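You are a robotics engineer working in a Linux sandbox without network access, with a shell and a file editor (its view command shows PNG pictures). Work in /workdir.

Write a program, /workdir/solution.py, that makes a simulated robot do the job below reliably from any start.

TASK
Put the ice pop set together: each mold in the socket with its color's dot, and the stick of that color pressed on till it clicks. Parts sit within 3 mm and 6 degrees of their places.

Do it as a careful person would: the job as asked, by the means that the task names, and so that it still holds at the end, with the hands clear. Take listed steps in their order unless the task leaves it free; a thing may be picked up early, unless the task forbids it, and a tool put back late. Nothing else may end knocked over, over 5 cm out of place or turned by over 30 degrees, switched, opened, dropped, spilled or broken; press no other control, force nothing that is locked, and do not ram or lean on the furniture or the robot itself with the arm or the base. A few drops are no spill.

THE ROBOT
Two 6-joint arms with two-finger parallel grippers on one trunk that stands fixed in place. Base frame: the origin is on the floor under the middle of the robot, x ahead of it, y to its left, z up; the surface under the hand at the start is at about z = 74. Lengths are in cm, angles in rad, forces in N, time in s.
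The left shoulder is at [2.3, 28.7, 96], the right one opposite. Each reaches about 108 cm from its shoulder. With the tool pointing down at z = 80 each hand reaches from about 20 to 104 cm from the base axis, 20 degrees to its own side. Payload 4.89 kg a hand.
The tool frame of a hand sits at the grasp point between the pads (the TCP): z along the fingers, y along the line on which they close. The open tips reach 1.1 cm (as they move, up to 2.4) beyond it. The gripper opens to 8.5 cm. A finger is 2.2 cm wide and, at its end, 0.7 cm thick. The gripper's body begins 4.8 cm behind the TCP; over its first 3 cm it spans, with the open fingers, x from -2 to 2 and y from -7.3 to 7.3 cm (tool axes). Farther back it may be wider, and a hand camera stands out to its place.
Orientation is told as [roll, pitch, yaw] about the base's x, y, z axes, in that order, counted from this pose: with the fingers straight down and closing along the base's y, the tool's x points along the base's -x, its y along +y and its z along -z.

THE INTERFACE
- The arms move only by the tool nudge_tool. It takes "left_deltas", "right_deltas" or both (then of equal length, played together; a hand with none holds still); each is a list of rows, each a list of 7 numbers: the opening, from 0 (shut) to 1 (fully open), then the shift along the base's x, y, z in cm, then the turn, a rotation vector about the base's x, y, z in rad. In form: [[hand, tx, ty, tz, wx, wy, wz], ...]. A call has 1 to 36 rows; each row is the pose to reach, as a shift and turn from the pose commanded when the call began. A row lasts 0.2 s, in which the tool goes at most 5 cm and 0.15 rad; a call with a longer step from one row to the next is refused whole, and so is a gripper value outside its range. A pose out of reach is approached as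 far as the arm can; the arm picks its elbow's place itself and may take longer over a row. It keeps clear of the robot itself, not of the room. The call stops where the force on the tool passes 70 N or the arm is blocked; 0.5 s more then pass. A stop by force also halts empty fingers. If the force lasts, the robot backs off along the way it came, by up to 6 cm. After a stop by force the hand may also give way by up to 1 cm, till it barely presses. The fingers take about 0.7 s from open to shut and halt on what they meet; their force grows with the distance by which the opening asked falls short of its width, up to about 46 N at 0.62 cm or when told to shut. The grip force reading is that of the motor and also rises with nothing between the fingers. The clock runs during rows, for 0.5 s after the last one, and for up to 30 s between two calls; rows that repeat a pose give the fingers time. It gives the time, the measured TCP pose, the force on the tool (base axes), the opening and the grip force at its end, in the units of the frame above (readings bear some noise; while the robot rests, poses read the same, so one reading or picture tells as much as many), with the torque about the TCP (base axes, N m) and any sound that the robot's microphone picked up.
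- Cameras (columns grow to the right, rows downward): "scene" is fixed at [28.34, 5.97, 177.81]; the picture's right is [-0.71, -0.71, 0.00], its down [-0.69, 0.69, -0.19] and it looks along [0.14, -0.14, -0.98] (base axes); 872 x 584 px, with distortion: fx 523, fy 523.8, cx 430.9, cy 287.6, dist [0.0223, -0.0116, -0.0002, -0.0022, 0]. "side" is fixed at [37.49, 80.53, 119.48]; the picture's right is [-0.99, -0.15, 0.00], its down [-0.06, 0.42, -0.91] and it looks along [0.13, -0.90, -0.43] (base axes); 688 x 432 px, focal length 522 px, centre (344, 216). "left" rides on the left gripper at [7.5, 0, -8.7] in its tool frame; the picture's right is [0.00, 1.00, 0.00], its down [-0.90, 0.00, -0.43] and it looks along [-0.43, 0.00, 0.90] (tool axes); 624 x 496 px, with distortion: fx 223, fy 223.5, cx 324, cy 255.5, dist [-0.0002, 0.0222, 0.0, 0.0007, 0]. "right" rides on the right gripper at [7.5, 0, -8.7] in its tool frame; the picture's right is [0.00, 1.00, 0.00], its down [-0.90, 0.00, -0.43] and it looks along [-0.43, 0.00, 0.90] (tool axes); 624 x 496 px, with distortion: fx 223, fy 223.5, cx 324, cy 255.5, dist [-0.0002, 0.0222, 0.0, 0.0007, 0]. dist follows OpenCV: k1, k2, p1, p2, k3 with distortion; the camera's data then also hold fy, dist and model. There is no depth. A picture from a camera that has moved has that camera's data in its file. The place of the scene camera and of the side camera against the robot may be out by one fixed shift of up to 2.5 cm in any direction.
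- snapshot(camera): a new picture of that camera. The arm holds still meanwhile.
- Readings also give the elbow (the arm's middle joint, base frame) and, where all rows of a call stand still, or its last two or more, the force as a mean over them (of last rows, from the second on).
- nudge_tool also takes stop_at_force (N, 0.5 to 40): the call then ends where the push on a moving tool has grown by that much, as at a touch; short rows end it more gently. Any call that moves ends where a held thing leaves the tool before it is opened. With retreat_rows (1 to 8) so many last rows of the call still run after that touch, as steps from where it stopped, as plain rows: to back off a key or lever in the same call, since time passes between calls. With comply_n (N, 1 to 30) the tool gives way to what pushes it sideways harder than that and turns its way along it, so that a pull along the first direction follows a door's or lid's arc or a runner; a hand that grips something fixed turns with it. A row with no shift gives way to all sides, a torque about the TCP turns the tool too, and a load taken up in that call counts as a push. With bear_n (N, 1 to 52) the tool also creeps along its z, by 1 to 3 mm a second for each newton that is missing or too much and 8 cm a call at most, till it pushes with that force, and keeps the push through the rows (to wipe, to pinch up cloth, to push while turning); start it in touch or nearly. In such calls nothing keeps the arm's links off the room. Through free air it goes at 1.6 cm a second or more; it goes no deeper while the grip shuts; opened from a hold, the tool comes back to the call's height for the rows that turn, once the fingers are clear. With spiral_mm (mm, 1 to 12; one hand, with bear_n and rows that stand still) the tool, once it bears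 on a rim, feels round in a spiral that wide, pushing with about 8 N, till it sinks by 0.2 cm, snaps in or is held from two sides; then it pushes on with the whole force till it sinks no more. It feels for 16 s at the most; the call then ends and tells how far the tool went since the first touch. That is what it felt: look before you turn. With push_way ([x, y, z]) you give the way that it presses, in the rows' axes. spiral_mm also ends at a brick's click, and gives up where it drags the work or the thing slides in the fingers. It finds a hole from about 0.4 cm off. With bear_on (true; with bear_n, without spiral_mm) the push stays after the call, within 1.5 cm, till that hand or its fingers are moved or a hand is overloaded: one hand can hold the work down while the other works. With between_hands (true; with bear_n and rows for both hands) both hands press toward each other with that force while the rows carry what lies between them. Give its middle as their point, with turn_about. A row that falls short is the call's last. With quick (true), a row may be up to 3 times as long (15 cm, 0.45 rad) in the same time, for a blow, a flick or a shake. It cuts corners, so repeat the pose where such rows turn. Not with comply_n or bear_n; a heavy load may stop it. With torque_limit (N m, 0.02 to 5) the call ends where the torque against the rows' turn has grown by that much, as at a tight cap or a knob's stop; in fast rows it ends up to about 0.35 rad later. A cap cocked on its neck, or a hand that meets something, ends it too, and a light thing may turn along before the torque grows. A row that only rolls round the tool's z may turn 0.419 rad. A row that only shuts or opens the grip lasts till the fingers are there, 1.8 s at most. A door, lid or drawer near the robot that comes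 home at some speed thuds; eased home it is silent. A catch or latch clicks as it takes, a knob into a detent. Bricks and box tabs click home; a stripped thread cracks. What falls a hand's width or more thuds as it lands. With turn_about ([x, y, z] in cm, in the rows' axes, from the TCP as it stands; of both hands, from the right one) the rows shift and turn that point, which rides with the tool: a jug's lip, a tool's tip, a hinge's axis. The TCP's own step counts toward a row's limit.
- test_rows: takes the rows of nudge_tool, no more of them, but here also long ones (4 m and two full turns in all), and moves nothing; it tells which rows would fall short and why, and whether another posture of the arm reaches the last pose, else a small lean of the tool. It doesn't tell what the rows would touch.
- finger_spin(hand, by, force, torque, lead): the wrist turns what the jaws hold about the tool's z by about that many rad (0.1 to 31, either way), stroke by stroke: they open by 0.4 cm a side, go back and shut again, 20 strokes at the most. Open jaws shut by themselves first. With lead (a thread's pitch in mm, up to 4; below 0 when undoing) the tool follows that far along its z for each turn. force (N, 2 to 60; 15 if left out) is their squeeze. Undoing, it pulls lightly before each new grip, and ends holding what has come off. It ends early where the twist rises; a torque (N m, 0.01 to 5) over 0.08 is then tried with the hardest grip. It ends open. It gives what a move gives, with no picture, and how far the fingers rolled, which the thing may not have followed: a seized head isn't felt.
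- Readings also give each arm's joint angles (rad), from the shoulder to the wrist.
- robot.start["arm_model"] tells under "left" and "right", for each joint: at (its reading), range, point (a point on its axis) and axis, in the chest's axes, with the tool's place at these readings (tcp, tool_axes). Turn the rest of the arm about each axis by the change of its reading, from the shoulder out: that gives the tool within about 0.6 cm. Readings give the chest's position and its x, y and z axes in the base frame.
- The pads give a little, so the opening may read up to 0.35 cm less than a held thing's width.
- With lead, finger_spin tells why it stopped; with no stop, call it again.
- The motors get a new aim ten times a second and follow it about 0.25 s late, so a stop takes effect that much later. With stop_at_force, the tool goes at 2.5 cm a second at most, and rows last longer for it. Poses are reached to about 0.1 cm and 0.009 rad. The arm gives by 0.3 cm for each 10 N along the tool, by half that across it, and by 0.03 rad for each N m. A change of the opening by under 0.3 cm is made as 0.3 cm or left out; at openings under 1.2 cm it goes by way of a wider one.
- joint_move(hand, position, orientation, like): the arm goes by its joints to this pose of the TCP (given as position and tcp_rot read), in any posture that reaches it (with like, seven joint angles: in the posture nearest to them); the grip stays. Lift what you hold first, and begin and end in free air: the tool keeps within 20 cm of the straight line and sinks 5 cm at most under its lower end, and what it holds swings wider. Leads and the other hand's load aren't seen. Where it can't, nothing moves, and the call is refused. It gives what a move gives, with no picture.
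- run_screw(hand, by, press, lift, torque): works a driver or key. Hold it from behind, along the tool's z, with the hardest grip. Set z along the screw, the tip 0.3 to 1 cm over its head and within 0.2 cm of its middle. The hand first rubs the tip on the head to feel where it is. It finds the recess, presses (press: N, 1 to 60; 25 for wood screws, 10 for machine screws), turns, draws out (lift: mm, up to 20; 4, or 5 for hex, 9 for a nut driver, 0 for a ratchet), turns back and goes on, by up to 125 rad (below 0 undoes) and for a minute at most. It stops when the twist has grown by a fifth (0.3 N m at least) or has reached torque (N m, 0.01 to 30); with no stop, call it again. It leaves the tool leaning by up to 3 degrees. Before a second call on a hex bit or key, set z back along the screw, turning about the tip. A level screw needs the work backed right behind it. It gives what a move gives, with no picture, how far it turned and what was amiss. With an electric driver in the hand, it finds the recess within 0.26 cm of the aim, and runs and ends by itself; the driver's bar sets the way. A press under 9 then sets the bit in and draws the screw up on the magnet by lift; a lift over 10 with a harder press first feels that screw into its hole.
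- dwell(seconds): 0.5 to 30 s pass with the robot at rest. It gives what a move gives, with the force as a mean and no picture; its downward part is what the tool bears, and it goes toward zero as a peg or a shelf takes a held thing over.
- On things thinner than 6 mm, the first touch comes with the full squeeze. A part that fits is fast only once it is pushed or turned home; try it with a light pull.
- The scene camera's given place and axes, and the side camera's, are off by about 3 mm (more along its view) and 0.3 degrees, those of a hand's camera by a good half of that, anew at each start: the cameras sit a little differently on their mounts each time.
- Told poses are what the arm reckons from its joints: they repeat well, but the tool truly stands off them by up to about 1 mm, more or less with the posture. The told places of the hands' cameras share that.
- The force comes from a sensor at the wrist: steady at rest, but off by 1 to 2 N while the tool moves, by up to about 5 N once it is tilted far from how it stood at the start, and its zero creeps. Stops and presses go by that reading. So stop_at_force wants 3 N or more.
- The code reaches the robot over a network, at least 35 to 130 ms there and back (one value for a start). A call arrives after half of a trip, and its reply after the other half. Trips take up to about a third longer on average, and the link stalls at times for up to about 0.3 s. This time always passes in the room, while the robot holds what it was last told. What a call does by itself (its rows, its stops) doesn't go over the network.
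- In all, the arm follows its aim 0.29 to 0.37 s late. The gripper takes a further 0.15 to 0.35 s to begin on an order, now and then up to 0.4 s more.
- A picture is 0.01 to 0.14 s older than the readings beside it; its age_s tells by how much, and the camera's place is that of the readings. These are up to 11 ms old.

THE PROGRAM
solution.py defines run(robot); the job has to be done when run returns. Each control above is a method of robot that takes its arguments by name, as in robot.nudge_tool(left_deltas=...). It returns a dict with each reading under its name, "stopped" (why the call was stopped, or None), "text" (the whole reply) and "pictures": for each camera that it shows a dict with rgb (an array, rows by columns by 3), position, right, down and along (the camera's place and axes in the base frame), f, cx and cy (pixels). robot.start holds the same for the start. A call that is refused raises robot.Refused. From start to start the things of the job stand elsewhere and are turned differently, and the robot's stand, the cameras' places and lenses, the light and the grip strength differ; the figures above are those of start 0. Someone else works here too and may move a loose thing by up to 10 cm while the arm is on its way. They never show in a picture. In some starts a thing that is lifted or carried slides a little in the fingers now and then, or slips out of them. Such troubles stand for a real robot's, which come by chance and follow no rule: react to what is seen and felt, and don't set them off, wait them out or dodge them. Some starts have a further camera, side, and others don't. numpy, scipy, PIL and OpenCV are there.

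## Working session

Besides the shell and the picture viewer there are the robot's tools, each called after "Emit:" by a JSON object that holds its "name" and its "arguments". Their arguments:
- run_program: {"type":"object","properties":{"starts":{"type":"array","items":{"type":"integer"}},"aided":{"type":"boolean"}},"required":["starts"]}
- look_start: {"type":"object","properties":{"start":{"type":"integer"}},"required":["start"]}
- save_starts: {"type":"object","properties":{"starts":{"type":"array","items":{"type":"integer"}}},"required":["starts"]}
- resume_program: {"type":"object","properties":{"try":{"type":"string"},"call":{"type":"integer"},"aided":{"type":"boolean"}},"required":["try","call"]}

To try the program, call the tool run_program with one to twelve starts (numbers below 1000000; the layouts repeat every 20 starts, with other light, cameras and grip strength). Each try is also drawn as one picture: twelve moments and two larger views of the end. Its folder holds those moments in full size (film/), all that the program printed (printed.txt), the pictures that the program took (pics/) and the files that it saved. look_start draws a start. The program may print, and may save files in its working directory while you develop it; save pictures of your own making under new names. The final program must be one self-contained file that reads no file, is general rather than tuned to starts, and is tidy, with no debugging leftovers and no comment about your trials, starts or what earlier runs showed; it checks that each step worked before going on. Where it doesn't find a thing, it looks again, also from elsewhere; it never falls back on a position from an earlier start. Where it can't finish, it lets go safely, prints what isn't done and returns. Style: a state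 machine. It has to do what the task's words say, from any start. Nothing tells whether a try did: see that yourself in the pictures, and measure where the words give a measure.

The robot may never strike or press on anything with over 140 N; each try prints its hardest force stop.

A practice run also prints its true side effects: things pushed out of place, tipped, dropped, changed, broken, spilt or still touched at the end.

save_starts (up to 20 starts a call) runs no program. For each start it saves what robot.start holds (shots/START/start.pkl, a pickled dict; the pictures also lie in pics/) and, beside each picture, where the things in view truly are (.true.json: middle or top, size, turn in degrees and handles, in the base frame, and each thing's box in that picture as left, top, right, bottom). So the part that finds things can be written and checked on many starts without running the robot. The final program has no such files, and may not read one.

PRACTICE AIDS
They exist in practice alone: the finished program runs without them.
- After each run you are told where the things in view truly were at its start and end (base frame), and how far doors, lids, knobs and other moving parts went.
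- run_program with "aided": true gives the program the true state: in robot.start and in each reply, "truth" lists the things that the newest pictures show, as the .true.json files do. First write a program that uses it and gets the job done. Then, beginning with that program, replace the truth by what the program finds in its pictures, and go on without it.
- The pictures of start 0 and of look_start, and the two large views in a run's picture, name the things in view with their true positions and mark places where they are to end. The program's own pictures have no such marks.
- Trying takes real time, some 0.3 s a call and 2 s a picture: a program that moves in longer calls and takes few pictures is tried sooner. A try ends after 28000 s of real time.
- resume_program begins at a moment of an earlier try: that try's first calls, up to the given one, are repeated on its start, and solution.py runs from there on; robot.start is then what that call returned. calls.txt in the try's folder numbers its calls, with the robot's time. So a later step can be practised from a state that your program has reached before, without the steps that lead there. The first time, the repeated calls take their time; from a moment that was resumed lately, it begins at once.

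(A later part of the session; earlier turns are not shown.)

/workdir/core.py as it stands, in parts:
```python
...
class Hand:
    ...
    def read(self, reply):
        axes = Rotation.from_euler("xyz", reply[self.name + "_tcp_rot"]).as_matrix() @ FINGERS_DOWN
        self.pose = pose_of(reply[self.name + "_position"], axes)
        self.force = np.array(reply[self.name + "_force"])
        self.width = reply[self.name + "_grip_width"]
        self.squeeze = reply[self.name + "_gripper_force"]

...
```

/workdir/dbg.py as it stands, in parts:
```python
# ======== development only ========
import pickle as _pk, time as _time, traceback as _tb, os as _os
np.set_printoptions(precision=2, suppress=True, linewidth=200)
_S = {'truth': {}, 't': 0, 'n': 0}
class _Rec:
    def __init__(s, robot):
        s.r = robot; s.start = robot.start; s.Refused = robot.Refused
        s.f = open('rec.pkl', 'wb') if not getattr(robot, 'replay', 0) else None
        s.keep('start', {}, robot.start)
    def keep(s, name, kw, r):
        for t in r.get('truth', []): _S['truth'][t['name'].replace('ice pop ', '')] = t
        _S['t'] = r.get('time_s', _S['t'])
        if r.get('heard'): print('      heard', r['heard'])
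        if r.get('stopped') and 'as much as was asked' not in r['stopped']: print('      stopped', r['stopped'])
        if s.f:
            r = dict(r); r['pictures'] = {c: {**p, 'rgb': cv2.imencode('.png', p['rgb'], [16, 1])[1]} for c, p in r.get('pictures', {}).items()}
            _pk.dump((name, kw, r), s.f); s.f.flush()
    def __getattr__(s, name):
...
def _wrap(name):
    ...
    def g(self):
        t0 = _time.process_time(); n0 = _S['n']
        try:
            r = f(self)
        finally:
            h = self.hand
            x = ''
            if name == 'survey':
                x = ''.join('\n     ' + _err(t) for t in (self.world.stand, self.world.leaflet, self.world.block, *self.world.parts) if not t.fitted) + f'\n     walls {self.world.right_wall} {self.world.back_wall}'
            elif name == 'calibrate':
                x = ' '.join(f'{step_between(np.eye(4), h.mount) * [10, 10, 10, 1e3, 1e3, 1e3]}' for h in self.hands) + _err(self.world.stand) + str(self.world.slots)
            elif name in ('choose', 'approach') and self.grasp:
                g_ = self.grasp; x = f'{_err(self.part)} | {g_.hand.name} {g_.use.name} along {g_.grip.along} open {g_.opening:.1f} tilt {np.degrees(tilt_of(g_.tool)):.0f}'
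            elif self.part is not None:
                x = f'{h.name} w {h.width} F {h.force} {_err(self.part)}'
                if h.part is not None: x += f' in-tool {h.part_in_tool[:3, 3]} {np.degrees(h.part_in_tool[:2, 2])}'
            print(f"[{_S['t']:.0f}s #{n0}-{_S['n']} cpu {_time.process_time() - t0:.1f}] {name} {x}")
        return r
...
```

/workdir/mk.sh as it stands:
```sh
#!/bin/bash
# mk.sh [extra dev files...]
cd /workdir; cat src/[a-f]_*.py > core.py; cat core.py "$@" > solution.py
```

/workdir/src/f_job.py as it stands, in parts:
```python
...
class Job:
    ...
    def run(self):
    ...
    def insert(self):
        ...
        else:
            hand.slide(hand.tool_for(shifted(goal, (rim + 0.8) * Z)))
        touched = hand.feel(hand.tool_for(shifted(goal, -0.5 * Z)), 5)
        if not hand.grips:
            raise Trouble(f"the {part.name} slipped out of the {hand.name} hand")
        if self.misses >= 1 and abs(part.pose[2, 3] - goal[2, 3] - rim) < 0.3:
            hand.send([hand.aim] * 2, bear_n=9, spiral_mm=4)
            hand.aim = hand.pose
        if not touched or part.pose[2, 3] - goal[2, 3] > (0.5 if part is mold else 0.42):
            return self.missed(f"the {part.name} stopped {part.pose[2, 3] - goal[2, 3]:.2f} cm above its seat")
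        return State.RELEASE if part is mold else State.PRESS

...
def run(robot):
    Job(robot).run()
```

```bash
cd /workdir && cat runs/007_start0/printed.txt | cut -c1-220
```

```text
[6s #0-8 cpu 4.5] survey 
     stand: [58.32 -2.67 75.75] tilt 0 err [ 0.12  0.03 -0.05] 0.0
     leaflet: [85.82 -8.42 87.36] tilt 0 err [-1.88  0.18  0.06] 0.0
     drying block: [ 58.13 -29.01  77.05] tilt 2 err [ 0.13 -0.01  0.05] 1.6
     red mold: [47.   38.34 78.25] tilt 0 err [0.3  0.04 0.05] 0.1
     green mold: [61.59 16.25 78.37] tilt 0 err [0.39 0.05 0.17] 0.4
     yellow mold: [48.67 17.46 78.31] tilt 0 err [-0.03  0.16  0.11] 0.3
     blue mold: [50.51 26.22 78.26] tilt 0 err [0.31 0.12 0.06] 0.1
     red stick: [ 66.96 -37.17  76.47] tilt 106 err [ 0.26 -0.07 -0.13] 0.4
     green stick: [ 50.8  -40.36  76.55] tilt 108 err [ 0.2  -0.06 -0.05] 1.7
     yellow stick: [43.08 -3.78 76.45] tilt 105 err [ 0.18  0.12 -0.15] -0.9
     blue stick: [ 48.79 -26.59  76.5 ] tilt 108 err [ 0.19  0.11 -0.1 ] 1.5
     walls -73.0 inf
[37s #8-26 cpu 0.7] calibrate [-2.13 -0.56 -4.62  2.01  1.2   0.91] [ 1.32  0.47 -1.69 -0.06 -0.37 -0.55]stand: [58.22 -2.7  75.79] tilt 0 err [ 0.02  0.   -0.01] 0.0{'red': 1, 'green': 0, 'yellow': 3, 'blue': 2}
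[37s #26-26 cpu 0.1] choose red mold: [47.   38.34 78.25] tilt 0 err [0.3  0.04 0.05] 0.1 | left FIT along 8.5 open 6.0 tilt 0
[39s #26-28 cpu 0.3] approach red mold: [46.71 38.23 78.29] tilt 0 err [ 0.01 -0.07  0.09] 0.3 | left FIT along 8.5 open 6.0 tilt 0
[48s #28-35 cpu 0.2] pick left w 3.93 F [-0.2  0.4 -1.1] red mold: [46.67 38.18 94.77] tilt 0 err [-0.03 -0.02  0.17] -0.7 in-tool [-0.    0.    8.59] [-0.  0.]
[56s #35-38 cpu 0.1] carry left w 3.93 F [-0.4  0.2 -0.7] red mold: [57.71 -5.95 94.86] tilt 0 err [ 0.01 -0.05  0.26] -0.7 in-tool [-0.08  0.04  8.47] [ 0.11 -0.18]
[61s #38-42 cpu 0.1] insert left w 3.93 F [-0.3 -0.7 -0.1] red mold: [57.67 -6.01 79.24] tilt 0 err [-0.03 -0.11  0.14] 0.3 in-tool [0.07 0.04 8.53] [-1.51 -0.24]
[64s #42-46 cpu 0.1] release left w 5.48 F [-0.2  0.  -0.6] red mold: [57.64 -6.07 79.07] tilt 0 err [-0.06 -0.07  0.07] 0.4
[64s #46-46 cpu 0.1] choose green mold: [61.59 16.25 78.37] tilt 0 err [0.39 0.05 0.17] 0.4 | left FIT along 8.5 open 6.0 tilt 0
[66s #46-48 cpu 0.2] approach green mold: [61.18 15.96 78.28] tilt 0 err [-0.02 -0.24  0.08] 0.2 | left FIT along 8.5 open 6.0 tilt 0
[76s #48-55 cpu 0.2] pick left w 4.07 F [ 0.2  0.4 -0.9] green mold: [61.18 16.08 94.81] tilt 0 err [-0.02 -0.12  0.11] 0.3 in-tool [0.   0.   8.59] [0. 0.]
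[79s #55-57 cpu 0.1] carry left w 4.07 F [-0.2  0.7 -0.2] green mold: [ 58.05 -12.08  94.83] tilt 1 err [-0.05  0.02  0.23] 0.6 in-tool [ 0.12 -0.03  8.46] [-0.43 -0.  ]
[84s #57-61 cpu 0.1] insert left w 4.07 F [-0.8  0.2  1. ] green mold: [ 58.08 -12.27  79.25] tilt 0 err [-0.02 -0.07  0.15] 0.1 in-tool [ 0.16 -0.03  8.44] [-0.83  0.15]
[89s #61-65 cpu 0.1] release left w 5.56 F [-1.1 -0.5 -1.1] green mold: [ 58.09 -12.33  79.07] tilt 1 err [-0.01 -0.13  0.07] 0.6
[89s #65-65 cpu 0.1] choose yellow mold: [48.67 17.46 78.31] tilt 0 err [-0.03  0.16  0.11] 0.3 | left FIT along 8.5 open 6.0 tilt 0
[91s #65-67 cpu 0.3] approach yellow mold: [48.7  17.17 78.3 ] tilt 0 err [-0.   -0.13  0.1 ] 0.3 | left FIT along 8.5 open 6.0 tilt 0
[100s #67-74 cpu 0.2] pick left w 3.99 F [-0.7 -0.5 -1.2] yellow mold: [48.66 17.23 94.73] tilt 1 err [ 0.06 -0.07  0.13] 0.5 in-tool [0.   0.   8.59] [0. 0.]
[105s #74-76 cpu 0.1] carry left w 3.99 F [-0.7  0.1 -1.3] yellow mold: [56.9   6.13 94.86] tilt 0 err [ 0.1  -0.17  0.26] 0.4 in-tool [ 0.23 -0.02  8.48] [-0.01 -0.32]
[110s #76-80 cpu 0.1] insert left w 3.99 F [-1.  -1.1  0.1] yellow mold: [56.86  6.33 79.29] tilt 0 err [ 0.06 -0.17  0.19] 0.2 in-tool [ 0.26 -0.03  8.46] [-0.03 -0.35]
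[114s #80-84 cpu 0.1] release left w 5.48 F [-0.1 -0.2 -0.7] yellow mold: [56.81  6.45 79.08] tilt 1 err [ 0.11 -0.05  0.08] 0.7
[114s #84-84 cpu 0.1] choose blue mold: [50.51 26.22 78.26] tilt 0 err [0.31 0.12 0.06] 0.1 | left FIT along 8.5 open 6.0 tilt 0
[116s #84-86 cpu 0.3] approach blue mold: [50.24 26.1  78.29] tilt 0 err [0.04 0.   0.09] 0.2 | left FIT along 8.5 open 6.0 tilt 0
[126s #86-93 cpu 0.2] pick left w 4.03 F [-0.1 -0.5 -1.5] blue mold: [50.25 26.09 94.75] tilt 1 err [ 0.05 -0.01  0.15] 0.5 in-tool [-0.   -0.    8.59] [-0. -0.]
[128s #93-95 cpu 0.3] carry left w 4.03 F [-0.5 -0.4 -1. ] blue mold: [57.31 -0.01 94.81] tilt 1 err [ 0.01 -0.11  0.21] -0.2 in-tool [ 0.11 -0.03  8.53] [ 0.35 -0.42]
[133s #95-99 cpu 0.1] insert left w 4.03 F [-0.1  0.1 -0.7] blue mold: [57.3   0.17 79.22] tilt 0 err [ 0.1  -0.13  0.12] 0.2 in-tool [ 0.03 -0.05  8.53] [ 0.63 -0.29]
[137s #99-103 cpu 0.1] release left w 5.56 F [ 0.1 -0.7 -1.1] blue mold: [57.24  0.22 79.08] tilt 0 err [ 0.04 -0.08  0.08] 0.3
[137s #103-103 cpu 0.1] choose red stick: [ 66.96 -37.17  76.47] tilt 106 err [ 0.26 -0.07 -0.13] 0.4 | right HAND_OVER along -3.2 open 2.3 tilt 1
[140s #103-105 cpu 0.6] approach red stick: [ 66.85 -37.04  76.54] tilt 106 err [ 0.15  0.06 -0.06] -0.1 | right HAND_OVER along -3.2 open 2.3 tilt 5
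[151s #105-112 cpu 0.4] pick right w 0.4 F [ 0.2  0.2 -0.6] red stick: [ 66.83 -36.95  93.08] tilt 106 err [ 0.13 -0.05  0.08] 0.2 in-tool [-3.07  0.    2.24] [-55.02   0.  ]
[170s #112-123 cpu 0.3] hand_over left w 1.2 F [-1.2  0.8 -0.8] red stick: [52.07  9.89 93.95] tilt 52 err [-0.03 -0.01  0.15] -0.9 in-tool [-0.   0.   3.1] [-0.  0.]
[178s #123-126 cpu 0.2] carry left w 1.2 F [-0.9  0.2 -0.8] red stick: [57.73 -6.29 95.93] tilt 1 err [ 0.03 -0.09  0.23] 0.6 in-tool [-0.15 -0.    2.96] [-0.67 -0.05]
[185s #126-132 cpu 0.1] insert left w 1.2 F [-0.8  0.3 -0.4] red stick: [57.75 -6.1  82.96] tilt 0 err [-0.05 -0.1   0.26] 0.2 in-tool [-0.15 -0.03  2.91] [-0.31 -0.04]
      heard snap
[191s #132-137 cpu 0.0] press left w 1.2 F [-0.6 -0.7 -1.4] red stick: [57.72 -6.1  82.92] tilt 0 err [ 0.02 -0.1   0.22] 0.2 in-tool [-0.15 -0.03  2.91] [-0.31 -0.04]
[194s #137-141 cpu 0.1] release left w 2.56 F [-0.3  0.4 -1.2] red stick: [57.67 -6.09 82.62] tilt 0 err [-0.03 -0.09  0.02] 0.0
[194s #141-141 cpu 0.1] choose green stick: [ 50.54 -40.32  76.58] tilt 108 err [-0.06 -0.02 -0.02] 1.6 | right HAND_OVER along -3.2 open 2.3 tilt 0
[198s #141-143 cpu 0.4] approach green stick: [ 50.7  -40.25  76.53] tilt 107 err [ 0.1   0.05 -0.07] 0.7 | right HAND_OVER along -3.2 open 2.3 tilt 5
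[207s #143-150 cpu 0.3] pick right w 0.4 F [ 0.4  0.1 -0.9] green stick: [ 50.67 -40.27  93.08] tilt 108 err [-0.03  0.03 -0.02] 1.9 in-tool [ 3.05 -0.    2.33] [54.54 -0.  ]
[227s #150-161 cpu 0.7] hand_over left w 1.2 F [ 0.4  2.2 -1.1] green stick: [60.05 -0.16 94.15] tilt 55 err [ 0.05 -0.06  0.15] 2.5 in-tool [-0.   0.   3.1] [-0.  0.]
[237s #161-165 cpu 0.2] carry left w 1.2 F [-1.5 -0.2 -1.7] green stick: [ 58.05 -12.68  95.87] tilt 1 err [-0.05 -0.08  0.07] -1.5 in-tool [-0.27 -0.04  3.04] [ 0.66 -0.18]
[245s #165-171 cpu 0.1] insert left w 1.2 F [-0.2 -0.7  0.8] green stick: [ 58.08 -12.38  82.88] tilt 0 err [-0.02 -0.08  0.08] -0.9 in-tool [-0.27 -0.06  3.  ] [ 1.65 -0.34]
      heard snap
[249s #171-175 cpu 0.0] press left w 1.2 F [-0.4  0.8 -1.5] green stick: [ 58.11 -12.33  82.78] tilt 0 err [-0.09 -0.13  0.08] 0.4 in-tool [-0.27 -0.06  3.  ] [ 1.65 -0.34]
[253s #175-179 cpu 0.1] release left w 2.56 F [-0.7 -0.4 -0.9] green stick: [ 58.08 -12.4   82.61] tilt 0 err [-0.02 -0.1   0.01] 0.0
[253s #179-179 cpu 0.1] choose yellow stick: [42.81 -4.04 76.54] tilt 107 err [-0.09 -0.14 -0.06] 0.7 | left HAND_OVER along -3.2 open 2.3 tilt 0
[255s #179-181 cpu 0.4] approach yellow stick: [42.91 -4.02 76.53] tilt 108 err [ 0.01 -0.12 -0.07] 1.6 | left HAND_OVER along -3.2 open 2.3 tilt 4
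[266s #181-188 cpu 0.2] pick left w 0.4 F [-0.7 -0.9 -1.6] yellow stick: [42.9  -3.98 93.1 ] tilt 108 err [-0.   -0.08  0.1 ] 2.3 in-tool [3.04 0.   2.36] [54.36  0.  ]
[284s #188-198 cpu 0.4] hand_over right w 1.2 F [-0.5 -0.3  0.6] yellow stick: [60.02 -0.17 94.11] tilt 52 err [-0.08  0.03  0.11] 0.1 in-tool [-0.   0.   3.1] [-0.  0.]
[294s #198-202 cpu 0.2] carry right w 1.2 F [ 0.4 -1.  -0.7] yellow stick: [56.83  6.7  95.92] tilt 0 err [0.03 0.1  0.22] 0.3 in-tool [-0.18  0.01  3.01] [ 0.17 -0.12]
[302s #202-208 cpu 0.1] insert right w 1.2 F [-0.3 -0.3  0.9] yellow stick: [56.78  6.65 82.95] tilt 0 err [-0.02  0.05  0.25] 0.1 in-tool [-0.17  0.01  2.98] [ 0.25 -0.07]
      heard snap
[308s #208-213 cpu 0.0] press right w 1.2 F [ 0.5 -1.4 -0.8] yellow stick: [56.78  6.66 82.89] tilt 0 err [-0.02  0.06  0.19] 0.2 in-tool [-0.17  0.01  2.98] [ 0.25 -0.07]
[311s #213-217 cpu 0.1] release right w 2.56 F [ 0.2 -0.5 -0.8] yellow stick: [56.72  6.65 82.61] tilt 0 err [-0.08  0.05  0.01] 0.0
[311s #217-217 cpu 0.1] choose blue stick: [ 48.55 -26.43  76.54] tilt 105 err [-0.05  0.27 -0.06] -0.9 | right HAND_OVER along -3.2 open 2.3 tilt 3
[317s #217-220 cpu 0.4] approach blue stick: [ 48.62 -26.66  76.53] tilt 107 err [ 0.02  0.04 -0.07] 0.5 | right HAND_OVER along -3.2 open 2.3 tilt 1
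[327s #220-227 cpu 0.2] pick right w 0.4 F [ 0.1 -0.2 -1.5] blue stick: [ 48.55 -26.6   93.06] tilt 108 err [ 0.05  0.1  -0.04] 1.8 in-tool [3.05 0.   2.33] [54.57  0.  ]
[343s #227-237 cpu 0.3] hand_over left w 1.2 F [ 1.2  1.7 -0.8] blue stick: [60.1  -0.12 94.1 ] tilt 54 err [-0.   -0.12  0.1 ] 0.9 in-tool [-0.   0.   3.1] [-0.  0.]
[348s #237-240 cpu 0.4] carry left w 1.2 F [-0.7 -0.9 -0.8] blue stick: [57.27  0.51 95.9 ] tilt 1 err [0.07 0.01 0.1 ] 0.1 in-tool [-0.09 -0.07  3.  ] [ 0.87 -0.18]
[356s #240-246 cpu 0.1] insert left w 1.2 F [-0.9 -0.3  1.4] blue stick: [57.25  0.24 82.93] tilt 0 err [ 0.05 -0.06  0.13] -1.8 in-tool [-0.07 -0.08  2.95] [ 1.14 -1.83]
      heard snap
[360s #246-250 cpu 0.0] press left w 1.2 F [-0.2 -0.9 -1.1] blue stick: [57.26  0.19 82.82] tilt 0 err [ 0.06 -0.01  0.12] -0.9 in-tool [-0.07 -0.08  2.95] [ 1.14 -1.83]
[364s #250-254 cpu 0.1] release left w 2.56 F [ 0.2  0.6 -0.7] blue stick: [57.26  0.21 82.61] tilt 0 err [-0.14  0.01  0.01] 0.0
[364s #254-254 cpu 0.0] choose blue stick: [57.26  0.21 82.61] tilt 0 err [-0.14  0.01  0.01] 0.0 | right HAND_OVER along -3.2 open 2.3 tilt 1
[364s #254-254 cpu 0.0] inspect left w 2.56 F [ 0.2  0.6 -0.7] blue stick: [57.26  0.21 82.61] tilt 0 err [-0.14  0.01  0.01] 0.0
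The ice pop set is put together.
end 368.1 calls 256 cpu 15.834976462
```

View /workdir/runs/007_start0/film.png

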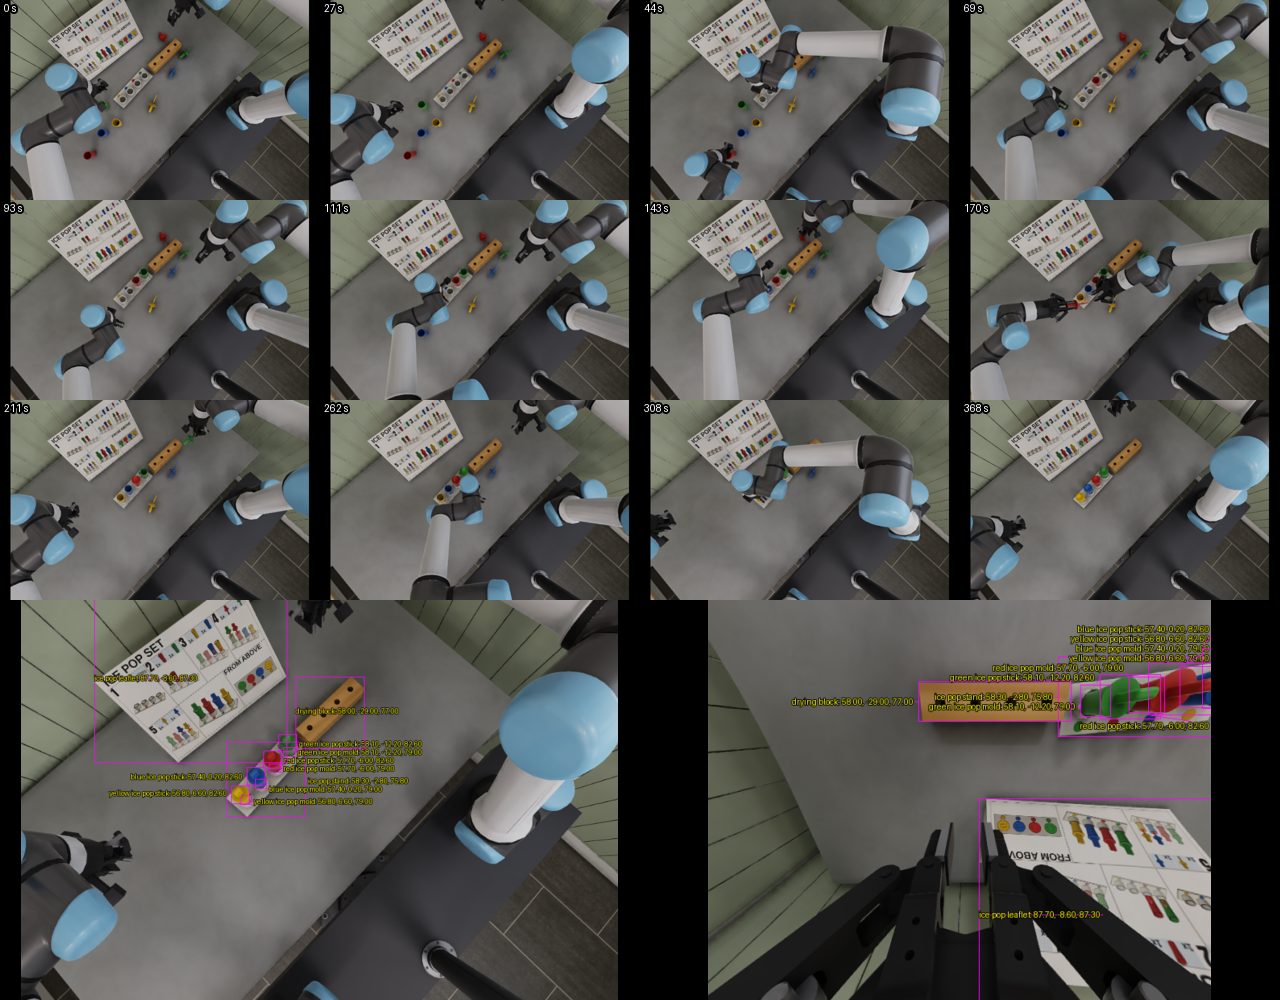

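```bash
cd /workdir && python - <<'E'
s=open('dbg.py').read()
s=s.replace("_S = {'truth'","""import builtins as _bi
_LOG = []
def _log(*a):
    if not _LOG: _LOG.append(open('log.txt', 'w'))
    _bi.print(*a, file=_LOG[0]); _LOG[0].flush()
def print(*a):
    _log('   >>', *a); _bi.print(f"{_S['t']:.0f}s", *[str(x)[:150] for x in a])
_S = {'truth'""")
s=s.replace("print('      heard'","_log('      heard'").replace("print('      stopped'","_log('      stopped'").replace('''print(f"[{_S['t']''','''_log(f"[{_S['t']''')
open('dbg.py','w').write(s)
E
./mk.sh dbg.py; python -c "import solution"
```

```text
(no output)
```

Emit:
{"name": "run_program", "arguments": {"starts": [1,2,3,12,14,17], "aided": true}}

```text
start 1: the program ran to its end; ended at 447 s after 291 calls; force stops 0; side effects: none; picture: runs/008_start1/film.png
truly, at the start (base frame, cm): ice pop stand middle [57.1, 1.4, 75.8], turned -82.0 degrees; red ice pop mold middle [45.1, 17.1, 78.2], turned 130.0 degrees; yellow ice pop mold middle [81.1, 40.2, 78.2], turned -155.0 degrees; green ice pop mold middle [67.5, 19.8, 78.2], turned 123.0 degrees; blue ice pop mold middle [88.7, 26.1, 78.2], turned 67.0 degrees; yellow ice pop stick middle [64.6, -46.7, 76.6], turned -134.0 degrees; green ice pop stick middle [80.3, -15.7, 76.6], turned -165.0 degrees; red ice pop stick middle [78.8, -25.7, 76.6], turned 80.0 degrees; blue ice pop stick middle [53.8, -23.6, 76.6], turned -126.0 degrees; drying block middle [68.0, -29.0, 77.0], turned -90.0 degrees; ice pop leaflet middle [95.6, -7.2, 87.3], turned -84.0 degrees
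truly, at the end (base frame, cm): ice pop stand middle [57.1, 1.4, 75.8], turned -82.0 degrees; red ice pop mold middle [57.5, 4.7, 79.0], turned -114.0 degrees; yellow ice pop mold middle [59.3, -7.8, 79.0], turned 113.0 degrees; green ice pop mold middle [56.6, 10.6, 79.0], turned 112.0 degrees; blue ice pop mold middle [58.3, -1.5, 79.0], turned 42.0 degrees; yellow ice pop stick middle [59.3, -7.8, 82.6], turned 98.0 degrees; green ice pop stick middle [56.6, 10.6, 82.6], turned -82.0 degrees; red ice pop stick middle [57.5, 4.7, 82.6], turned -82.0 degrees; blue ice pop stick middle [58.3, -1.5, 82.6], turned 98.0 degrees; drying block middle [68.0, -29.0, 77.0], turned -90.0 degrees
110s pick: the yellow mold slipped out of the left hand
408s insert: the blue stick stopped 0.43 cm above its seat
447s The ice pop set is put together.
447s end 446.7 calls 291 cpu 25.716533622

start 2: the program ran to its end; ended at 427 s after 270 calls; force stops 0; side effects: none; picture: runs/008_start2/film.png
truly, at the start (base frame, cm): ice pop stand middle [65.0, -4.0, 75.8], turned -92.0 degrees; red ice pop mold middle [49.7, -6.2, 78.2], turned 30.0 degrees; yellow ice pop mold middle [76.9, -1.2, 78.2], turned -103.0 degrees; green ice pop mold middle [86.3, 16.5, 78.2], turned -143.0 degrees; blue ice pop mold middle [61.3, 24.6, 78.2], turned -150.0 degrees; yellow ice pop stick middle [78.7, -42.9, 76.6], turned -119.0 degrees; green ice pop stick middle [77.2, -23.1, 76.6], turned 37.0 degrees; red ice pop stick middle [54.4, -51.1, 76.6], turned 14.0 degrees; blue ice pop stick middle [50.0, -29.2, 76.6], turned 128.0 degrees; drying block middle [68.0, -34.0, 77.0], turned -90.0 degrees; ice pop leaflet middle [94.5, -11.8, 87.3], turned -93.0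 degrees
truly, at the end (base frame, cm): ice pop stand middle [65.0, -4.0, 75.8], turned -92.0 degrees; red ice pop mold middle [66.0, -0.8, 79.0], turned -4.0 degrees; yellow ice pop mold middle [65.5, -13.4, 79.0], turned 87.0 degrees; green ice pop mold middle [66.2, 5.3, 79.0], turned -46.0 degrees; blue ice pop mold middle [65.6, -7.1, 79.0], turned 164.0 degrees; yellow ice pop stick middle [65.5, -13.4, 82.6], turned 87.0 degrees; green ice pop stick middle [66.2, 5.3, 82.6], turned -92.0 degrees; red ice pop stick middle [66.0, -0.8, 82.6], turned -93.0 degrees; blue ice pop stick middle [65.6, -7.1, 82.6], turned 88.0 degrees; drying block middle [68.0, -34.0, 77.0], turned -90.0 degrees
324s insert: the yellow stick stopped 0.45 cm above its seat
427s The ice pop set is put together.
427s end 427.2 calls 270 cpu 19.731819493

start 3: the program ran to its end; ended at 372 s after 257 calls; force stops 0; side effects: none; picture: runs/008_start3/film.png
truly, at the start (base frame, cm): ice pop stand middle [55.6, 8.4, 75.8], turned 19.0 degrees; red ice pop mold middle [67.7, 29.5, 78.2], turned -162.0 degrees; yellow ice pop mold middle [78.4, 21.1, 78.2], turned 43.0 degrees; green ice pop mold middle [51.9, 28.0, 78.2], turned 52.0 degrees; blue ice pop mold middle [54.2, 35.6, 78.2], turned -37.0 degrees; yellow ice pop stick middle [53.7, -29.2, 76.6], turned -95.0 degrees; green ice pop stick middle [54.4, -8.1, 76.6], turned 70.0 degrees; red ice pop stick middle [76.2, 6.5, 76.6], turned 162.0 degrees; blue ice pop stick middle [77.0, -26.7, 76.6], turned 40.0 degrees; drying block middle [68.0, -19.0, 77.0], turned -90.0 degrees; ice pop leaflet middle [94.2, 16.8, 87.3], turned -90.0 degrees
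truly, at the end (base frame, cm): ice pop stand middle [55.7, 8.4, 75.8], turned 19.0 degrees; red ice pop mold middle [52.3, 8.1, 79.0], turned 48.0 degrees; yellow ice pop mold middle [64.2, 12.2, 79.0], turned -160.0 degrees; green ice pop mold middle [46.7, 6.1, 79.0], turned 35.0 degrees; blue ice pop mold middle [58.2, 10.2, 79.0], turned -57.0 degrees; yellow ice pop stick middle [64.2, 12.2, 82.6], turned -161.0 degrees; green ice pop stick middle [46.7, 6.1, 82.6], turned 19.0 degrees; red ice pop stick middle [52.3, 8.1, 82.6], turned -161.0 degrees; blue ice pop stick middle [58.2, 10.2, 82.6], turned -161.0 degrees; drying block middle [68.0, -19.0, 77.0], turned -90.0 degrees; ice pop leaflet middle [94.2, 16.8, 87.3], turned -90.0 degrees
372s The ice pop set is put together.
372s end 371.9 calls 257 cpu 22.124938569

start 12: the program ran to its end; ended at 670 s after 395 calls; force stops 0; side effects: none; picture: runs/008_start12/film.png
truly, at the start (base frame, cm): ice pop stand middle [70.1, -4.1, 75.8], turned -1.0 degrees; red ice pop mold middle [56.2, 13.9, 78.2], turned -79.0 degrees; yellow ice pop mold middle [77.0, 37.6, 78.2], turned 146.0 degrees; green ice pop mold middle [59.6, 27.2, 78.2], turned 96.0 degrees; blue ice pop mold middle [69.0, 16.4, 78.2], turned -170.0 degrees; yellow ice pop stick middle [55.4, -26.2, 76.5], turned 102.0 degrees; green ice pop stick middle [85.6, -14.8, 76.4], turned 114.0 degrees; red ice pop stick middle [68.7, -21.5, 79.9], turned -11.0 degrees; blue ice pop stick middle [85.2, -26.2, 76.6], turned 95.0 degrees; drying block middle [69.7, -33.7, 77.0], turned -89.0 degrees
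truly, at the end (base frame, cm): ice pop stand middle [70.1, -4.1, 75.8], turned -1.0 degrees; red ice pop mold middle [67.0, -3.2, 79.0], turned -61.0 degrees; yellow ice pop mold middle [79.5, -3.4, 79.0], turned 111.0 degrees; green ice pop mold middle [60.7, -3.1, 79.0], turned 122.0 degrees; blue ice pop mold middle [73.2, -3.3, 79.0], turned -170.0 degrees; yellow ice pop stick middle [79.5, -3.4, 82.6], turned 179.0 degrees; green ice pop stick middle [60.7, -3.1, 82.6], turned 179.0 degrees; red ice pop stick middle [67.0, -3.2, 82.6], turned 0.0 degrees; blue ice pop stick middle [73.2, -3.3, 82.6], turned 179.0 degrees; drying block middle [69.7, -33.7, 77.0], turned -89.0 degrees
226s insert: the green stick stopped 0.45 cm above its seat
254s insert: the green stick stopped 0.56 cm above its seat
282s insert: the green stick stopped 0.58 cm above its seat
310s insert: the green stick stopped 0.62 cm above its seat
337s insert: the green stick stopped 0.62 cm above its seat
337s insert: the green stick does not go in
389s insert: the green stick stopped 0.42 cm above its seat
417s insert: the green stick stopped 0.46 cm above its seat
444s insert: the green stick stopped 0.50 cm above its seat
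473s insert: the green stick stopped 0.52 cm above its seat
500s insert: the green stick stopped 0.49 cm above its seat
500s insert: the green stick does not go in
670s The ice pop set is put together.
670s end 669.8 calls 395 cpu 25.182535552

start 14: the program ran to its end; ended at 423 s after 270 calls; force stops 0; side effects: none; picture: runs/008_start14/film.png
truly, at the start (base frame, cm): ice pop stand middle [39.0, -13.4, 75.8], turned 121.0 degrees; red ice pop mold middle [58.8, 23.8, 78.2], turned 138.0 degrees; yellow ice pop mold middle [57.5, 31.5, 78.2], turned -119.0 degrees; green ice pop mold middle [49.8, 10.3, 78.2], turned 179.0 degrees; blue ice pop mold middle [43.5, 7.3, 78.2], turned -23.0 degrees; yellow ice pop stick middle [61.5, -21.0, 79.8], turned -102.0 degrees; green ice pop stick middle [55.9, -4.3, 76.6], turned -135.0 degrees; red ice pop stick middle [67.3, -18.7, 76.6], turned -118.0 degrees; blue ice pop stick middle [69.0, -30.4, 76.6], turned -17.0 degrees; drying block middle [58.0, -29.0, 77.0], turned -90.0 degrees; ice pop leaflet middle [88.1, 6.3, 87.3], turned -79.0 degrees
truly, at the end (base frame, cm): ice pop stand middle [38.9, -13.3, 75.8], turned 121.0 degrees; red ice pop mold middle [39.8, -16.3, 79.0], turned 78.0 degrees; yellow ice pop mold middle [33.4, -5.6, 79.0], turned -154.0 degrees; green ice pop mold middle [43.2, -21.7, 79.0], turned 149.0 degrees; blue ice pop mold middle [36.6, -11.0, 79.0], turned -38.0 degrees; yellow ice pop stick middle [33.4, -5.6, 82.6], turned -58.0 degrees; green ice pop stick middle [43.2, -21.7, 82.6], turned 122.0 degrees; red ice pop stick middle [39.8, -16.3, 82.6], turned 121.0 degrees; blue ice pop stick middle [36.6, -11.0, 82.6], turned 121.0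 degrees; drying block middle [58.0, -29.0, 77.0], turned -90.0 degrees
224s pick: the green stick slipped out of the right hand
326s insert: the yellow stick stopped 0.44 cm above its seat
423s The ice pop set is put together.
423s end 422.8 calls 270 cpu 20.675550956

start 17: the program ran to its end; ended at 625 s after 387 calls; force stops 0; side effects: none; picture: runs/008_start17/film.png
truly, at the start (base frame, cm): ice pop stand middle [48.2, 2.3, 75.8], turned -99.0 degrees; red ice pop mold middle [68.2, -9.7, 78.2], turned -169.0 degrees; yellow ice pop mold middle [66.2, 26.1, 78.2], turned -178.0 degrees; green ice pop mold middle [71.2, 10.7, 78.2], turned -148.0 degrees; blue ice pop mold middle [41.6, 21.8, 78.2], turned -33.0 degrees; yellow ice pop stick middle [70.7, -32.5, 76.6], turned -44.0 degrees; green ice pop stick middle [66.3, 1.0, 76.6], turned 39.0 degrees; red ice pop stick middle [46.8, -19.3, 76.6], turned 51.0 degrees; blue ice pop stick middle [47.8, -43.0, 76.6], turned -100.0 degrees; ice pop leaflet middle [86.2, 13.1, 87.3], turned -92.0 degrees; drying block middle [63.0, -30.9, 77.0], turned -89.0 degrees
truly, at the end (base frame, cm): ice pop stand middle [48.2, 2.3, 75.8], turned -99.0 degrees; red ice pop mold middle [49.5, 5.2, 79.0], turned 174.0 degrees; yellow ice pop mold middle [47.6, -7.1, 79.0], turned -9.0 degrees; green ice pop mold middle [50.5, 11.3, 79.0], turned 67.0 degrees; blue ice pop mold middle [48.6, -0.8, 79.0], turned -142.0 degrees; yellow ice pop stick middle [47.6, -7.1, 82.6], turned -99.0 degrees; green ice pop stick middle [50.5, 11.3, 82.6], turned -99.0 degrees; red ice pop stick middle [49.5, 5.2, 82.6], turned -99.0 degrees; blue ice pop stick middle [48.6, -0.8, 82.6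], turned -99.0 degrees; drying block middle [63.0, -30.9, 77.0], turned -89.0 degrees; ice pop leaflet middle [86.2, 13.1, 87.3], turned -92.0 degrees
83s carry: the green mold slipped out of the left hand
150s insert: the green mold stopped 2.91 cm above its seat
185s carry: the yellow mold slipped out of the left hand
485s pick: the blue stick slipped out of the right hand
513s pick: the blue stick slipped out of the right hand
544s hand_over: the blue stick slipped out of the right hand
625s The ice pop set is put together.
625s end 625.1 calls 387 cpu 29.390184488
```

```bash
cd /workdir && ls runs/008_start12 | head; grep -n -E "insert|press|>>|stopped" runs/008_start12/log.txt | cut -c1-200; head -16 runs/008_start12/log.txt | tail -3 | cut -c1-200
```

```text
calls.txt
film
film.png
log.txt
pics
printed.txt
solution.py
19:[65s #38-42 cpu 0.1] insert left w 4.08 F [ 0.5 -0.3  0.3] red mold: [67.19 -3.29 79.28] tilt 0 err [0.09 0.01 0.18] 0.4 in-tool [ 0.21 -0.08  8.46] [-1.19  0.21]
25:[90s #57-61 cpu 0.1] insert left w 3.96 F [0.2 0.  1. ] green mold: [61.03 -3.21 79.24] tilt 0 err [ 0.13 -0.01  0.14] 0.1 in-tool [0.14 0.01 8.48] [-1.   -0.28]
31:[116s #76-80 cpu 0.1] insert left w 4.04 F [ 0.5 -0.4  1.2] yellow mold: [79.63 -3.45 79.32] tilt 0 err [ 0.13 -0.05  0.22] 0.1 in-tool [ 0.19 -0.03  8.44] [-1.66 -0.05]
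37:[140s #95-99 cpu 0.1] insert left w 4.0 F [ 0.3 -0.4  1.6] blue mold: [73.34 -3.34 79.28] tilt 0 err [ 0.04 -0.04  0.18] 0.2 in-tool [ 0.08 -0.02  8.52] [ 0.05 -0.08]
43:[170s #115-121 cpu 0.1] insert right w 1.2 F [-0.3 -0.3  1.9] red stick: [67.13 -3.08 82.98] tilt 0 err [0.03 0.12 0.18] -0.8 in-tool [0.   0.11 2.69] [1.38 0.1 ]
45:[176s #121-126 cpu 0.0] press right w 1.2 F [-0.3 -0.3 -0.5] red stick: [67.12 -3.12 82.94] tilt 0 err [0.02 0.08 0.24] -0.8 in-tool [0.   0.11 2.69] [1.38 0.1 ]
52:   >> insert: the green stick stopped 0.45 cm above its seat
53:[228s #153-160 cpu 0.1] insert left w 1.2 F [0.1 0.  0.2] green stick: [61.06 -3.28 95.75] tilt 0 err [ 0.16 -0.08  0.25] -0.9 in-tool [-0.25 -0.04  2.95] [ 0.82 -0.03]
55:   >> insert: the green stick stopped 0.56 cm above its seat
56:[256s #162-170 cpu 0.2] insert left w 1.2 F [0.7 0.2 0. ] green stick: [61.03 -3.21 95.44] tilt 0 err [ 0.03 -0.01  0.44] -0.6 in-tool [-0.2  -0.05  2.83] [ 0.57 -0.05]
58:   >> insert: the green stick stopped 0.58 cm above its seat
59:[283s #172-180 cpu 0.1] insert left w 1.2 F [ 0.1 -0.3  0.1] green stick: [61.   -3.21 95.43] tilt 1 err [-0.   -0.01  0.43] -0.4 in-tool [-0.17 -0.06  2.78] [ 0.66 -0.25]
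61:   >> insert: the green stick stopped 0.62 cm above its seat
62:[311s #182-190 cpu 0.1] insert left w 1.2 F [0.4 0.5 0.3] green stick: [61.05 -3.25 95.4 ] tilt 0 err [ 0.05 -0.05  0.5 ] -0.8 in-tool [-0.16 -0.05  2.74] [-0.09 -0.36]
64:   >> insert: the green stick stopped 0.62 cm above its seat
65:[337s #192-199 cpu 0.1] insert left w 1.2 F [-0.6 -0.6  9.6] green stick: [61.01 -3.26 83.22] tilt 0 err [ 0.01 -0.06  0.52] -0.8 in-tool [-0.15 -0.03  2.75] [ 0.78 -0.42]
66:   >> insert: the green stick does not go in
83:   >> insert: the green stick stopped 0.42 cm above its seat
84:[391s #231-238 cpu 0.1] insert right w 1.2 F [ 0.  -0.3 -0.7] green stick: [60.87 -3.15 95.77] tilt 0 err [0.07 0.15 0.27] -0.8 in-tool [-0.01  0.15  2.9 ] [0.57 0.69]
86:   >> insert: the green stick stopped 0.46 cm above its seat
87:[418s #240-248 cpu 0.1] insert right w 1.2 F [ 0.1 -0.7 -0.3] green stick: [60.86 -3.07 95.46] tilt 0 err [0.06 0.13 0.36] -1.8 in-tool [0.01 0.12 2.85] [1.2  0.87]
89:   >> insert: the green stick stopped 0.50 cm above its seat
90:[446s #250-258 cpu 0.1] insert right w 1.2 F [-0.2 -0.1  0. ] green stick: [60.76 -2.99 95.45] tilt 0 err [-0.04  0.11  0.35] -1.8 in-tool [-0.    0.11  2.81] [1.11 0.88]
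92:   >> insert: the green stick stopped 0.52 cm above its seat
93:[474s #260-268 cpu 0.1] insert right w 1.2 F [-0.4 -0.2 -0.7] green stick: [60.65 -3.05 95.48] tilt 0 err [0.05 0.15 0.38] -1.8 in-tool [-0.01  0.12  2.76] [0.96 0.94]
95:   >> insert: the green stick stopped 0.49 cm above its seat
96:[500s #270-277 cpu 0.1] insert right w 1.2 F [ 0.  -1.8  8.9] green stick: [60.95 -2.91 83.1 ] tilt 0 err [0.05 0.19 0.4 ] -1.9 in-tool [0.02 0.13 2.79] [0.93 0.99]
97:   >> insert: the green stick does not go in
113:[547s #305-311 cpu 0.1] insert right w 1.2 F [0.1 0.2 1. ] green stick: [60.83 -3.02 83.  ] tilt 0 err [0.03 0.08 0.2 ] -0.8 in-tool [0.04 0.12 2.89] [0.7  0.47]
115:[552s #311-315 cpu 0.0] press right w 1.2 F [ 1.6 -1.3 -0.7] green stick: [60.87 -3.   82.89] tilt 0 err [0.07 0.2  0.19] -0.7 in-tool [0.04 0.12 2.89] [0.7  0.47]
122:[600s #341-347 cpu 0.1] insert left w 1.2 F [ 1.1 -0.2  1.5] yellow stick: [79.68 -3.43 82.97] tilt 0 err [ 0.08 -0.03  0.27] 0.1 in-tool [-0.21 -0.06  2.92] [ 0.21 -0.07]
124:[605s #347-351 cpu 0.0] press left w 1.2 F [-0.3 -1.   0. ] yellow stick: [79.68 -3.41 82.87] tilt 0 err [ 0.08 -0.01  0.17] 0.2 in-tool [-0.21 -0.06  2.92] [ 0.21 -0.07]
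131:[656s #378-384 cpu 0.1] insert left w 1.2 F [ 0.8 -0.4  1.5] blue stick: [73.53 -3.34 83.  ] tilt 0 err [ 0.13 -0.04  0.2 ] -0.8 in-tool [-0.17 -0.03  2.95] [ 1.66 -0.19]
133:[662s #384-389 cpu 0.0] press left w 1.2 F [ 0.8 -0.5  0.3] blue stick: [73.41 -3.35 82.97] tilt 0 err [ 0.11 -0.05  0.27] -0.8 in-tool [-0.17 -0.03  2.95] [ 1.66 -0.19]
137:   >> The ice pop set is put together.
138:   >> end 669.8 calls 395 cpu 25.182535552
[42s #8-26 cpu 0.7] calibrate [ 0.09  1.49 -1.53 -3.33  1.9   0.8 ] [-0.4   0.34  0.23 -0.15 -2.66 -1.23]stand: [70.13 -3.95 75.8 ] tilt 0 err [0.03 0.15 0.  ] 0.0{'red': 1, 'green': 0, 'yellow': 3, '
[42s #26-26 cpu 0.1] choose red mold: [55.92 13.92 78.9 ] tilt 1 err [-0.28  0.02  0.7 ] 0.7 | left FIT along 8.5 open 6.0 tilt 1
[48s #26-29 cpu 0.3] approach red mold: [56.3  13.81 78.3 ] tilt 0 err [ 0.1  -0.09  0.1 ] 0.3 | left FIT along 8.5 open 6.0 tilt 0
```

```bash
cd /workdir && grep -v -E "^     [a-z]" runs/008_start17/log.txt | grep -E -B2 -A3 ">>" | cut -c1-200
```

```text
      stopped stopped in row 13 (left hand): the held thing left the tool; the commanded pose is now the measured one
[83s #54-55 cpu 0.0] carry left w 3.67 F [ 0.8 -0.4  0. ] green mold: [50.56 11.36 94.77] tilt 0 err [-11.24  -3.54  18.87] -86.7 in-tool [-0.    0.    8.59] [-0.  0.]
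   >> carry: the green mold slipped out of the left hand
[84s #55-56 cpu 0.0] recover left w 5.69 F [ 0.6 -0.3 -0.2] green mold: None
[84s #56-56 cpu 0.0] choose green mold: None | left FIT along 8.5 open 6.0 tilt 0
[93s #56-64 cpu 2.9] survey 
--
[134s #73-84 cpu 0.6] hand_over right w 3.96 F [0.1 1.1 2.4] green mold: [52.05 -0.18 93.95] tilt 49 err [0.05 0.02 0.05] 4.5 in-tool [ 0.   -0.    8.59] [ 0. -0.]
[145s #84-89 cpu 0.4] carry right w 3.96 F [-0.5 -0.3 -0.1] green mold: [50.48 11.45 94.85] tilt 7 err [-0.02 -0.05  0.15] 3.2 in-tool [-0.58  0.01  8.44] [ 7.41 -0.16]
   >> insert: the green mold stopped 2.91 cm above its seat
[152s #89-94 cpu 0.1] insert right w 3.96 F [-0.1  0.2 -1.1] green mold: [50.45 11.3  94.76] tilt 0 err [0.15 0.6  0.16] -13.8 in-tool [-1.85 -0.04  8.13] [17.4 -0. ]
[153s #94-96 cpu 0.1] carry right w 3.96 F [ 0.   0.2 -1. ] green mold: [50.33 10.61 94.8 ] tilt 14 err [ 0.03 -0.09  0.2 ] -0.4 in-tool [-0.18  0.04  8.47] [ 4.26 -0.31]
[159s #96-100 cpu 0.2] insert right w 3.96 F [-0.3 -0.3  0.9] green mold: [50.51 11.33 79.21] tilt 0 err [ 0.01 -0.07  0.11] -0.7 in-tool [-0.33  0.01  8.5 ] [ 5.16 -0.43]
--
      stopped stopped in row 3 (left hand): the held thing left the tool; the commanded pose is now the measured one
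[185s #114-116 cpu 0.1] carry left w 3.47 F [-0.1 -0.3 -0.3] yellow mold: [60.97 16.98 94.7 ] tilt 1 err [ -8.53 -14.32  18.8 ] -86.5 in-tool [-0.    0.    8.59] [-0.  0.]
   >> carry: the yellow mold slipped out of the left hand
[186s #116-117 cpu 0.0] recover left w 5.47 F [-0.6  0.1 -0.2] yellow mold: None
[186s #117-117 cpu 0.0] choose yellow mold: None | left FIT along 8.5 open 6.0 tilt 0
[195s #117-125 cpu 3.3] survey 
--
      stopped stopped in row 3 (right hand): the held thing left the tool; the commanded pose is now the measured one
[485s #291-298 cpu 0.2] pick right w 0.0 F [0.7 0.4 0.4] blue stick: [ 47.82 -43.14  86.62] tilt 108 err [-0.08 -0.14 10.02] 1.7 in-tool [ 3.05 -0.    2.32] [54.63 -0.  ]
   >> pick: the blue stick slipped out of the right hand
[488s #298-300 cpu 0.0] recover right w 2.0 F [ 0.   0.  -0.3] blue stick: None
[488s #300-300 cpu 0.0] choose blue stick: None | right HAND_OVER along -3.2 open 2.3 tilt 2
[498s #300-308 cpu 0.6] survey 
--
      stopped stopped in row 5 (right hand): the held thing left the tool; the commanded pose is now the measured one
[513s #310-317 cpu 0.2] pick right w 0.0 F [-0.7 -0.8  0.2] blue stick: [ 47.83 -43.15  90.98] tilt 107 err [11.73 -5.35 14.38] 1.9 in-tool [ 3.06 -0.    2.29] [54.78 -0.  ]
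   >> pick: the blue stick slipped out of the right hand
[515s #317-318 cpu 0.0] recover right w 2.0 F [-0.7 -0.5  0.2] blue stick: None
[515s #318-318 cpu 0.0] choose blue stick: None | right HAND_OVER along -3.2 open 2.3 tilt 3
[524s #318-326 cpu 0.5] survey 
--
      stopped stopped in row 20 (right hand): the held thing left the tool; the commanded pose is now the measured one
[544s #335-336 cpu 0.1] hand_over right w 0.0 F [-0.6  0.1  1.8] blue stick: [ 43.67 -12.84  93.06] tilt 86 err [13.87  3.76 16.56] -14.7 in-tool [3.16 0.   1.88] [56.5  0. ]
   >> hand_over: the blue stick slipped out of the right hand
[545s #336-337 cpu 0.0] recover right w 2.0 F [-0.5  0.2  1.8] blue stick: None
[545s #337-337 cpu 0.0] choose blue stick: None | right HAND_OVER along -3.2 open 2.3 tilt 22
[553s #337-345 cpu 0.8] survey 
--
[620s #385-385 cpu 0.0] choose blue stick: [48.56 -0.98 82.61] tilt 0 err [-0.04 -0.18  0.01] 0.0 | left HAND_OVER along -3.2 open 2.3 tilt 2
[620s #385-385 cpu 0.0] inspect right w 2.56 F [ 0.  -0.4  0. ] blue stick: [48.56 -0.98 82.61] tilt 0 err [-0.04 -0.18  0.01] 0.0
   >> The ice pop set is put together.
   >> end 625.1 calls 387 cpu 29.390184488
```

```bash
cd /workdir && ls -la runs/007_start0 runs/006_start0 | head -30; ls runs/008_start12/pics | head -8; ls runs/008_start12/pics | wc -l; cat runs/008_start12/pics/$(ls runs/008_start12/pics | grep json | sed -n 9p) | head -c 900; sed -n 5,9p runs/008_start12/calls.txt | cut -c1-250; df -h /workdir | tail -1; du -sh runs
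```

```text
runs/006_start0:
total 1320
drwxr-xr-x  4 agent agent    4096 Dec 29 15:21 .
drwxr-xr-x 14 agent agent    4096 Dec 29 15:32 ..
-rw-r--r--  1 agent agent     505 Jan  1  1970 calls.txt
drwxr-xr-x  2 agent agent    4096 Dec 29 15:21 film
-rw-r--r--  1 agent agent 1237260 Jan  1  1970 film.png
drwxr-xr-x  2 agent agent    4096 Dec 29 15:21 pics
-rw-r--r--  1 agent agent    1092 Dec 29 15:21 printed.txt
-rw-r--r--  1 agent agent   84380 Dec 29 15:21 solution.py

runs/007_start0:
total 1548
drwxr-xr-x  4 agent agent    4096 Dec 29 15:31 .
drwxr-xr-x 14 agent agent    4096 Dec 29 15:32 ..
-rw-r--r--  1 agent agent    5579 Jan  1  1970 calls.txt
drwxr-xr-x  2 agent agent    4096 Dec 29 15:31 film
-rw-r--r--  1 agent agent 1460061 Jan  1  1970 film.png
drwxr-xr-x  2 agent agent    4096 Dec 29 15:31 pics
-rw-r--r--  1 agent agent   10141 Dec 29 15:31 printed.txt
-rw-r--r--  1 agent agent   84305 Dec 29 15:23 solution.py
000_left.json
000_left.png
000_right.json
000_right.png
000_scene.json
000_scene.png
000_side.json
000_side.png
194
{"position": [71.08, -1.73, 102.06], "right": [0.9086, -0.4177, -0.0008], "down": [-0.3764, -0.8197, 0.4318], "along": [-0.1811, -0.3921, -0.902], "f": 223.0, "cx": 324.0, "cy": 255.5, "fy": 223.5, "dist": [-0.0002, 0.0222, 0.0, 0.0007, 0], "model": "radial", "age_s": 0.086}5 5.0 s nudge_tool
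6 5.0 s snapshot
7 6.8 s nudge_tool
8 7.0 s snapshot
9 15.3 s nudge_tool
/dev/vda        252G  2.0G   80G   3% /
335M	runs
```

```bash
cd /workdir && ls runs/008_start12/pics | sed -n 9,16p; python - <<'E'
s=open('dbg.py').read()
s=s.replace("s.f = open('rec.pkl', 'wb') if","s.f = open('rec.txt', 'w') if")
s=s.replace("""{c: {**p, 'rgb': cv2.imencode('.png', p['rgb'], [16, 1])[1]} for c, p in r.get('pictures', {}).items()}""","""{c: {**p, 'rgb': None} for c, p in r.get('pictures', {}).items()}; r.pop('text', None)""")
s=s.replace("_pk.dump((name, kw, r), s.f); s.f.flush()","s.f.write(_js.dumps((name, {k: (len(v) if k.endswith('deltas') else v) for k, v in kw.items()}, r), default=lambda o: o.tolist()) + '\\n'); s.f.flush()")
s=s.replace("import pickle as _pk","import json as _js")
s=s.replace("if not _LOG: _LOG.append(open('log.txt', 'w'))","if not _LOG: _LOG.append(open(_os.environ.get('LOGFILE', 'log.txt'), 'w'))")
open('dbg.py','w').write(s)
E
cat > replay.py <<'E'
import json, sys, os, importlib.util, numpy as np
from PIL import Image
class End(BaseException): pass
class Replay:
    replay=1
    class Refused(Exception): pass
    def __init__(s, d):
        s.d=d; s.calls=[json.loads(l) for l in open(d+'/rec.txt')]; s.i=0
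        s.start=s.load(0)
    def load(s,i):
        r=dict(s.calls[i][2]); r['pictures']={c:{**p,'rgb':np.array(Image.open(f'{s.d}/pics/{i:03d}_{c}.png').convert('RGB'))} for c,p in r['pictures'].items()}
        return r
    def __getattr__(s,name):
        def call(**kw):
            s.i+=1
            if s.i>=len(s.calls) or s.calls[s.i][0]!=name: raise End(f'diverged at {s.i}')
            return s.load(s.i)
        return call
def load(path):
    sp=importlib.util.spec_from_file_location('sol',path); m=importlib.util.module_from_spec(sp); sys.modules['sol']=m; sp.loader.exec_module(m); return m
if __name__=='__main__':
    d=sys.argv[1]; os.environ['LOGFILE']='/tmp/replay_log.txt'
    m=load(sys.argv[2] if len(sys.argv)>2 else d+'/solution.py')
    try: m.run(Replay(d))
    except End as e: print(e)
E
sed -i 's/(0.5 if part is mold else 0.42)/(0.6 if part is mold else 0.9)/' src/f_job.py; ./mk.sh dbg.py; python -c "import solution"
```

```text
002_left.json
002_left.png
004_left.json
004_left.png
006_right.json
006_right.png
009_right.json
009_right.png
```

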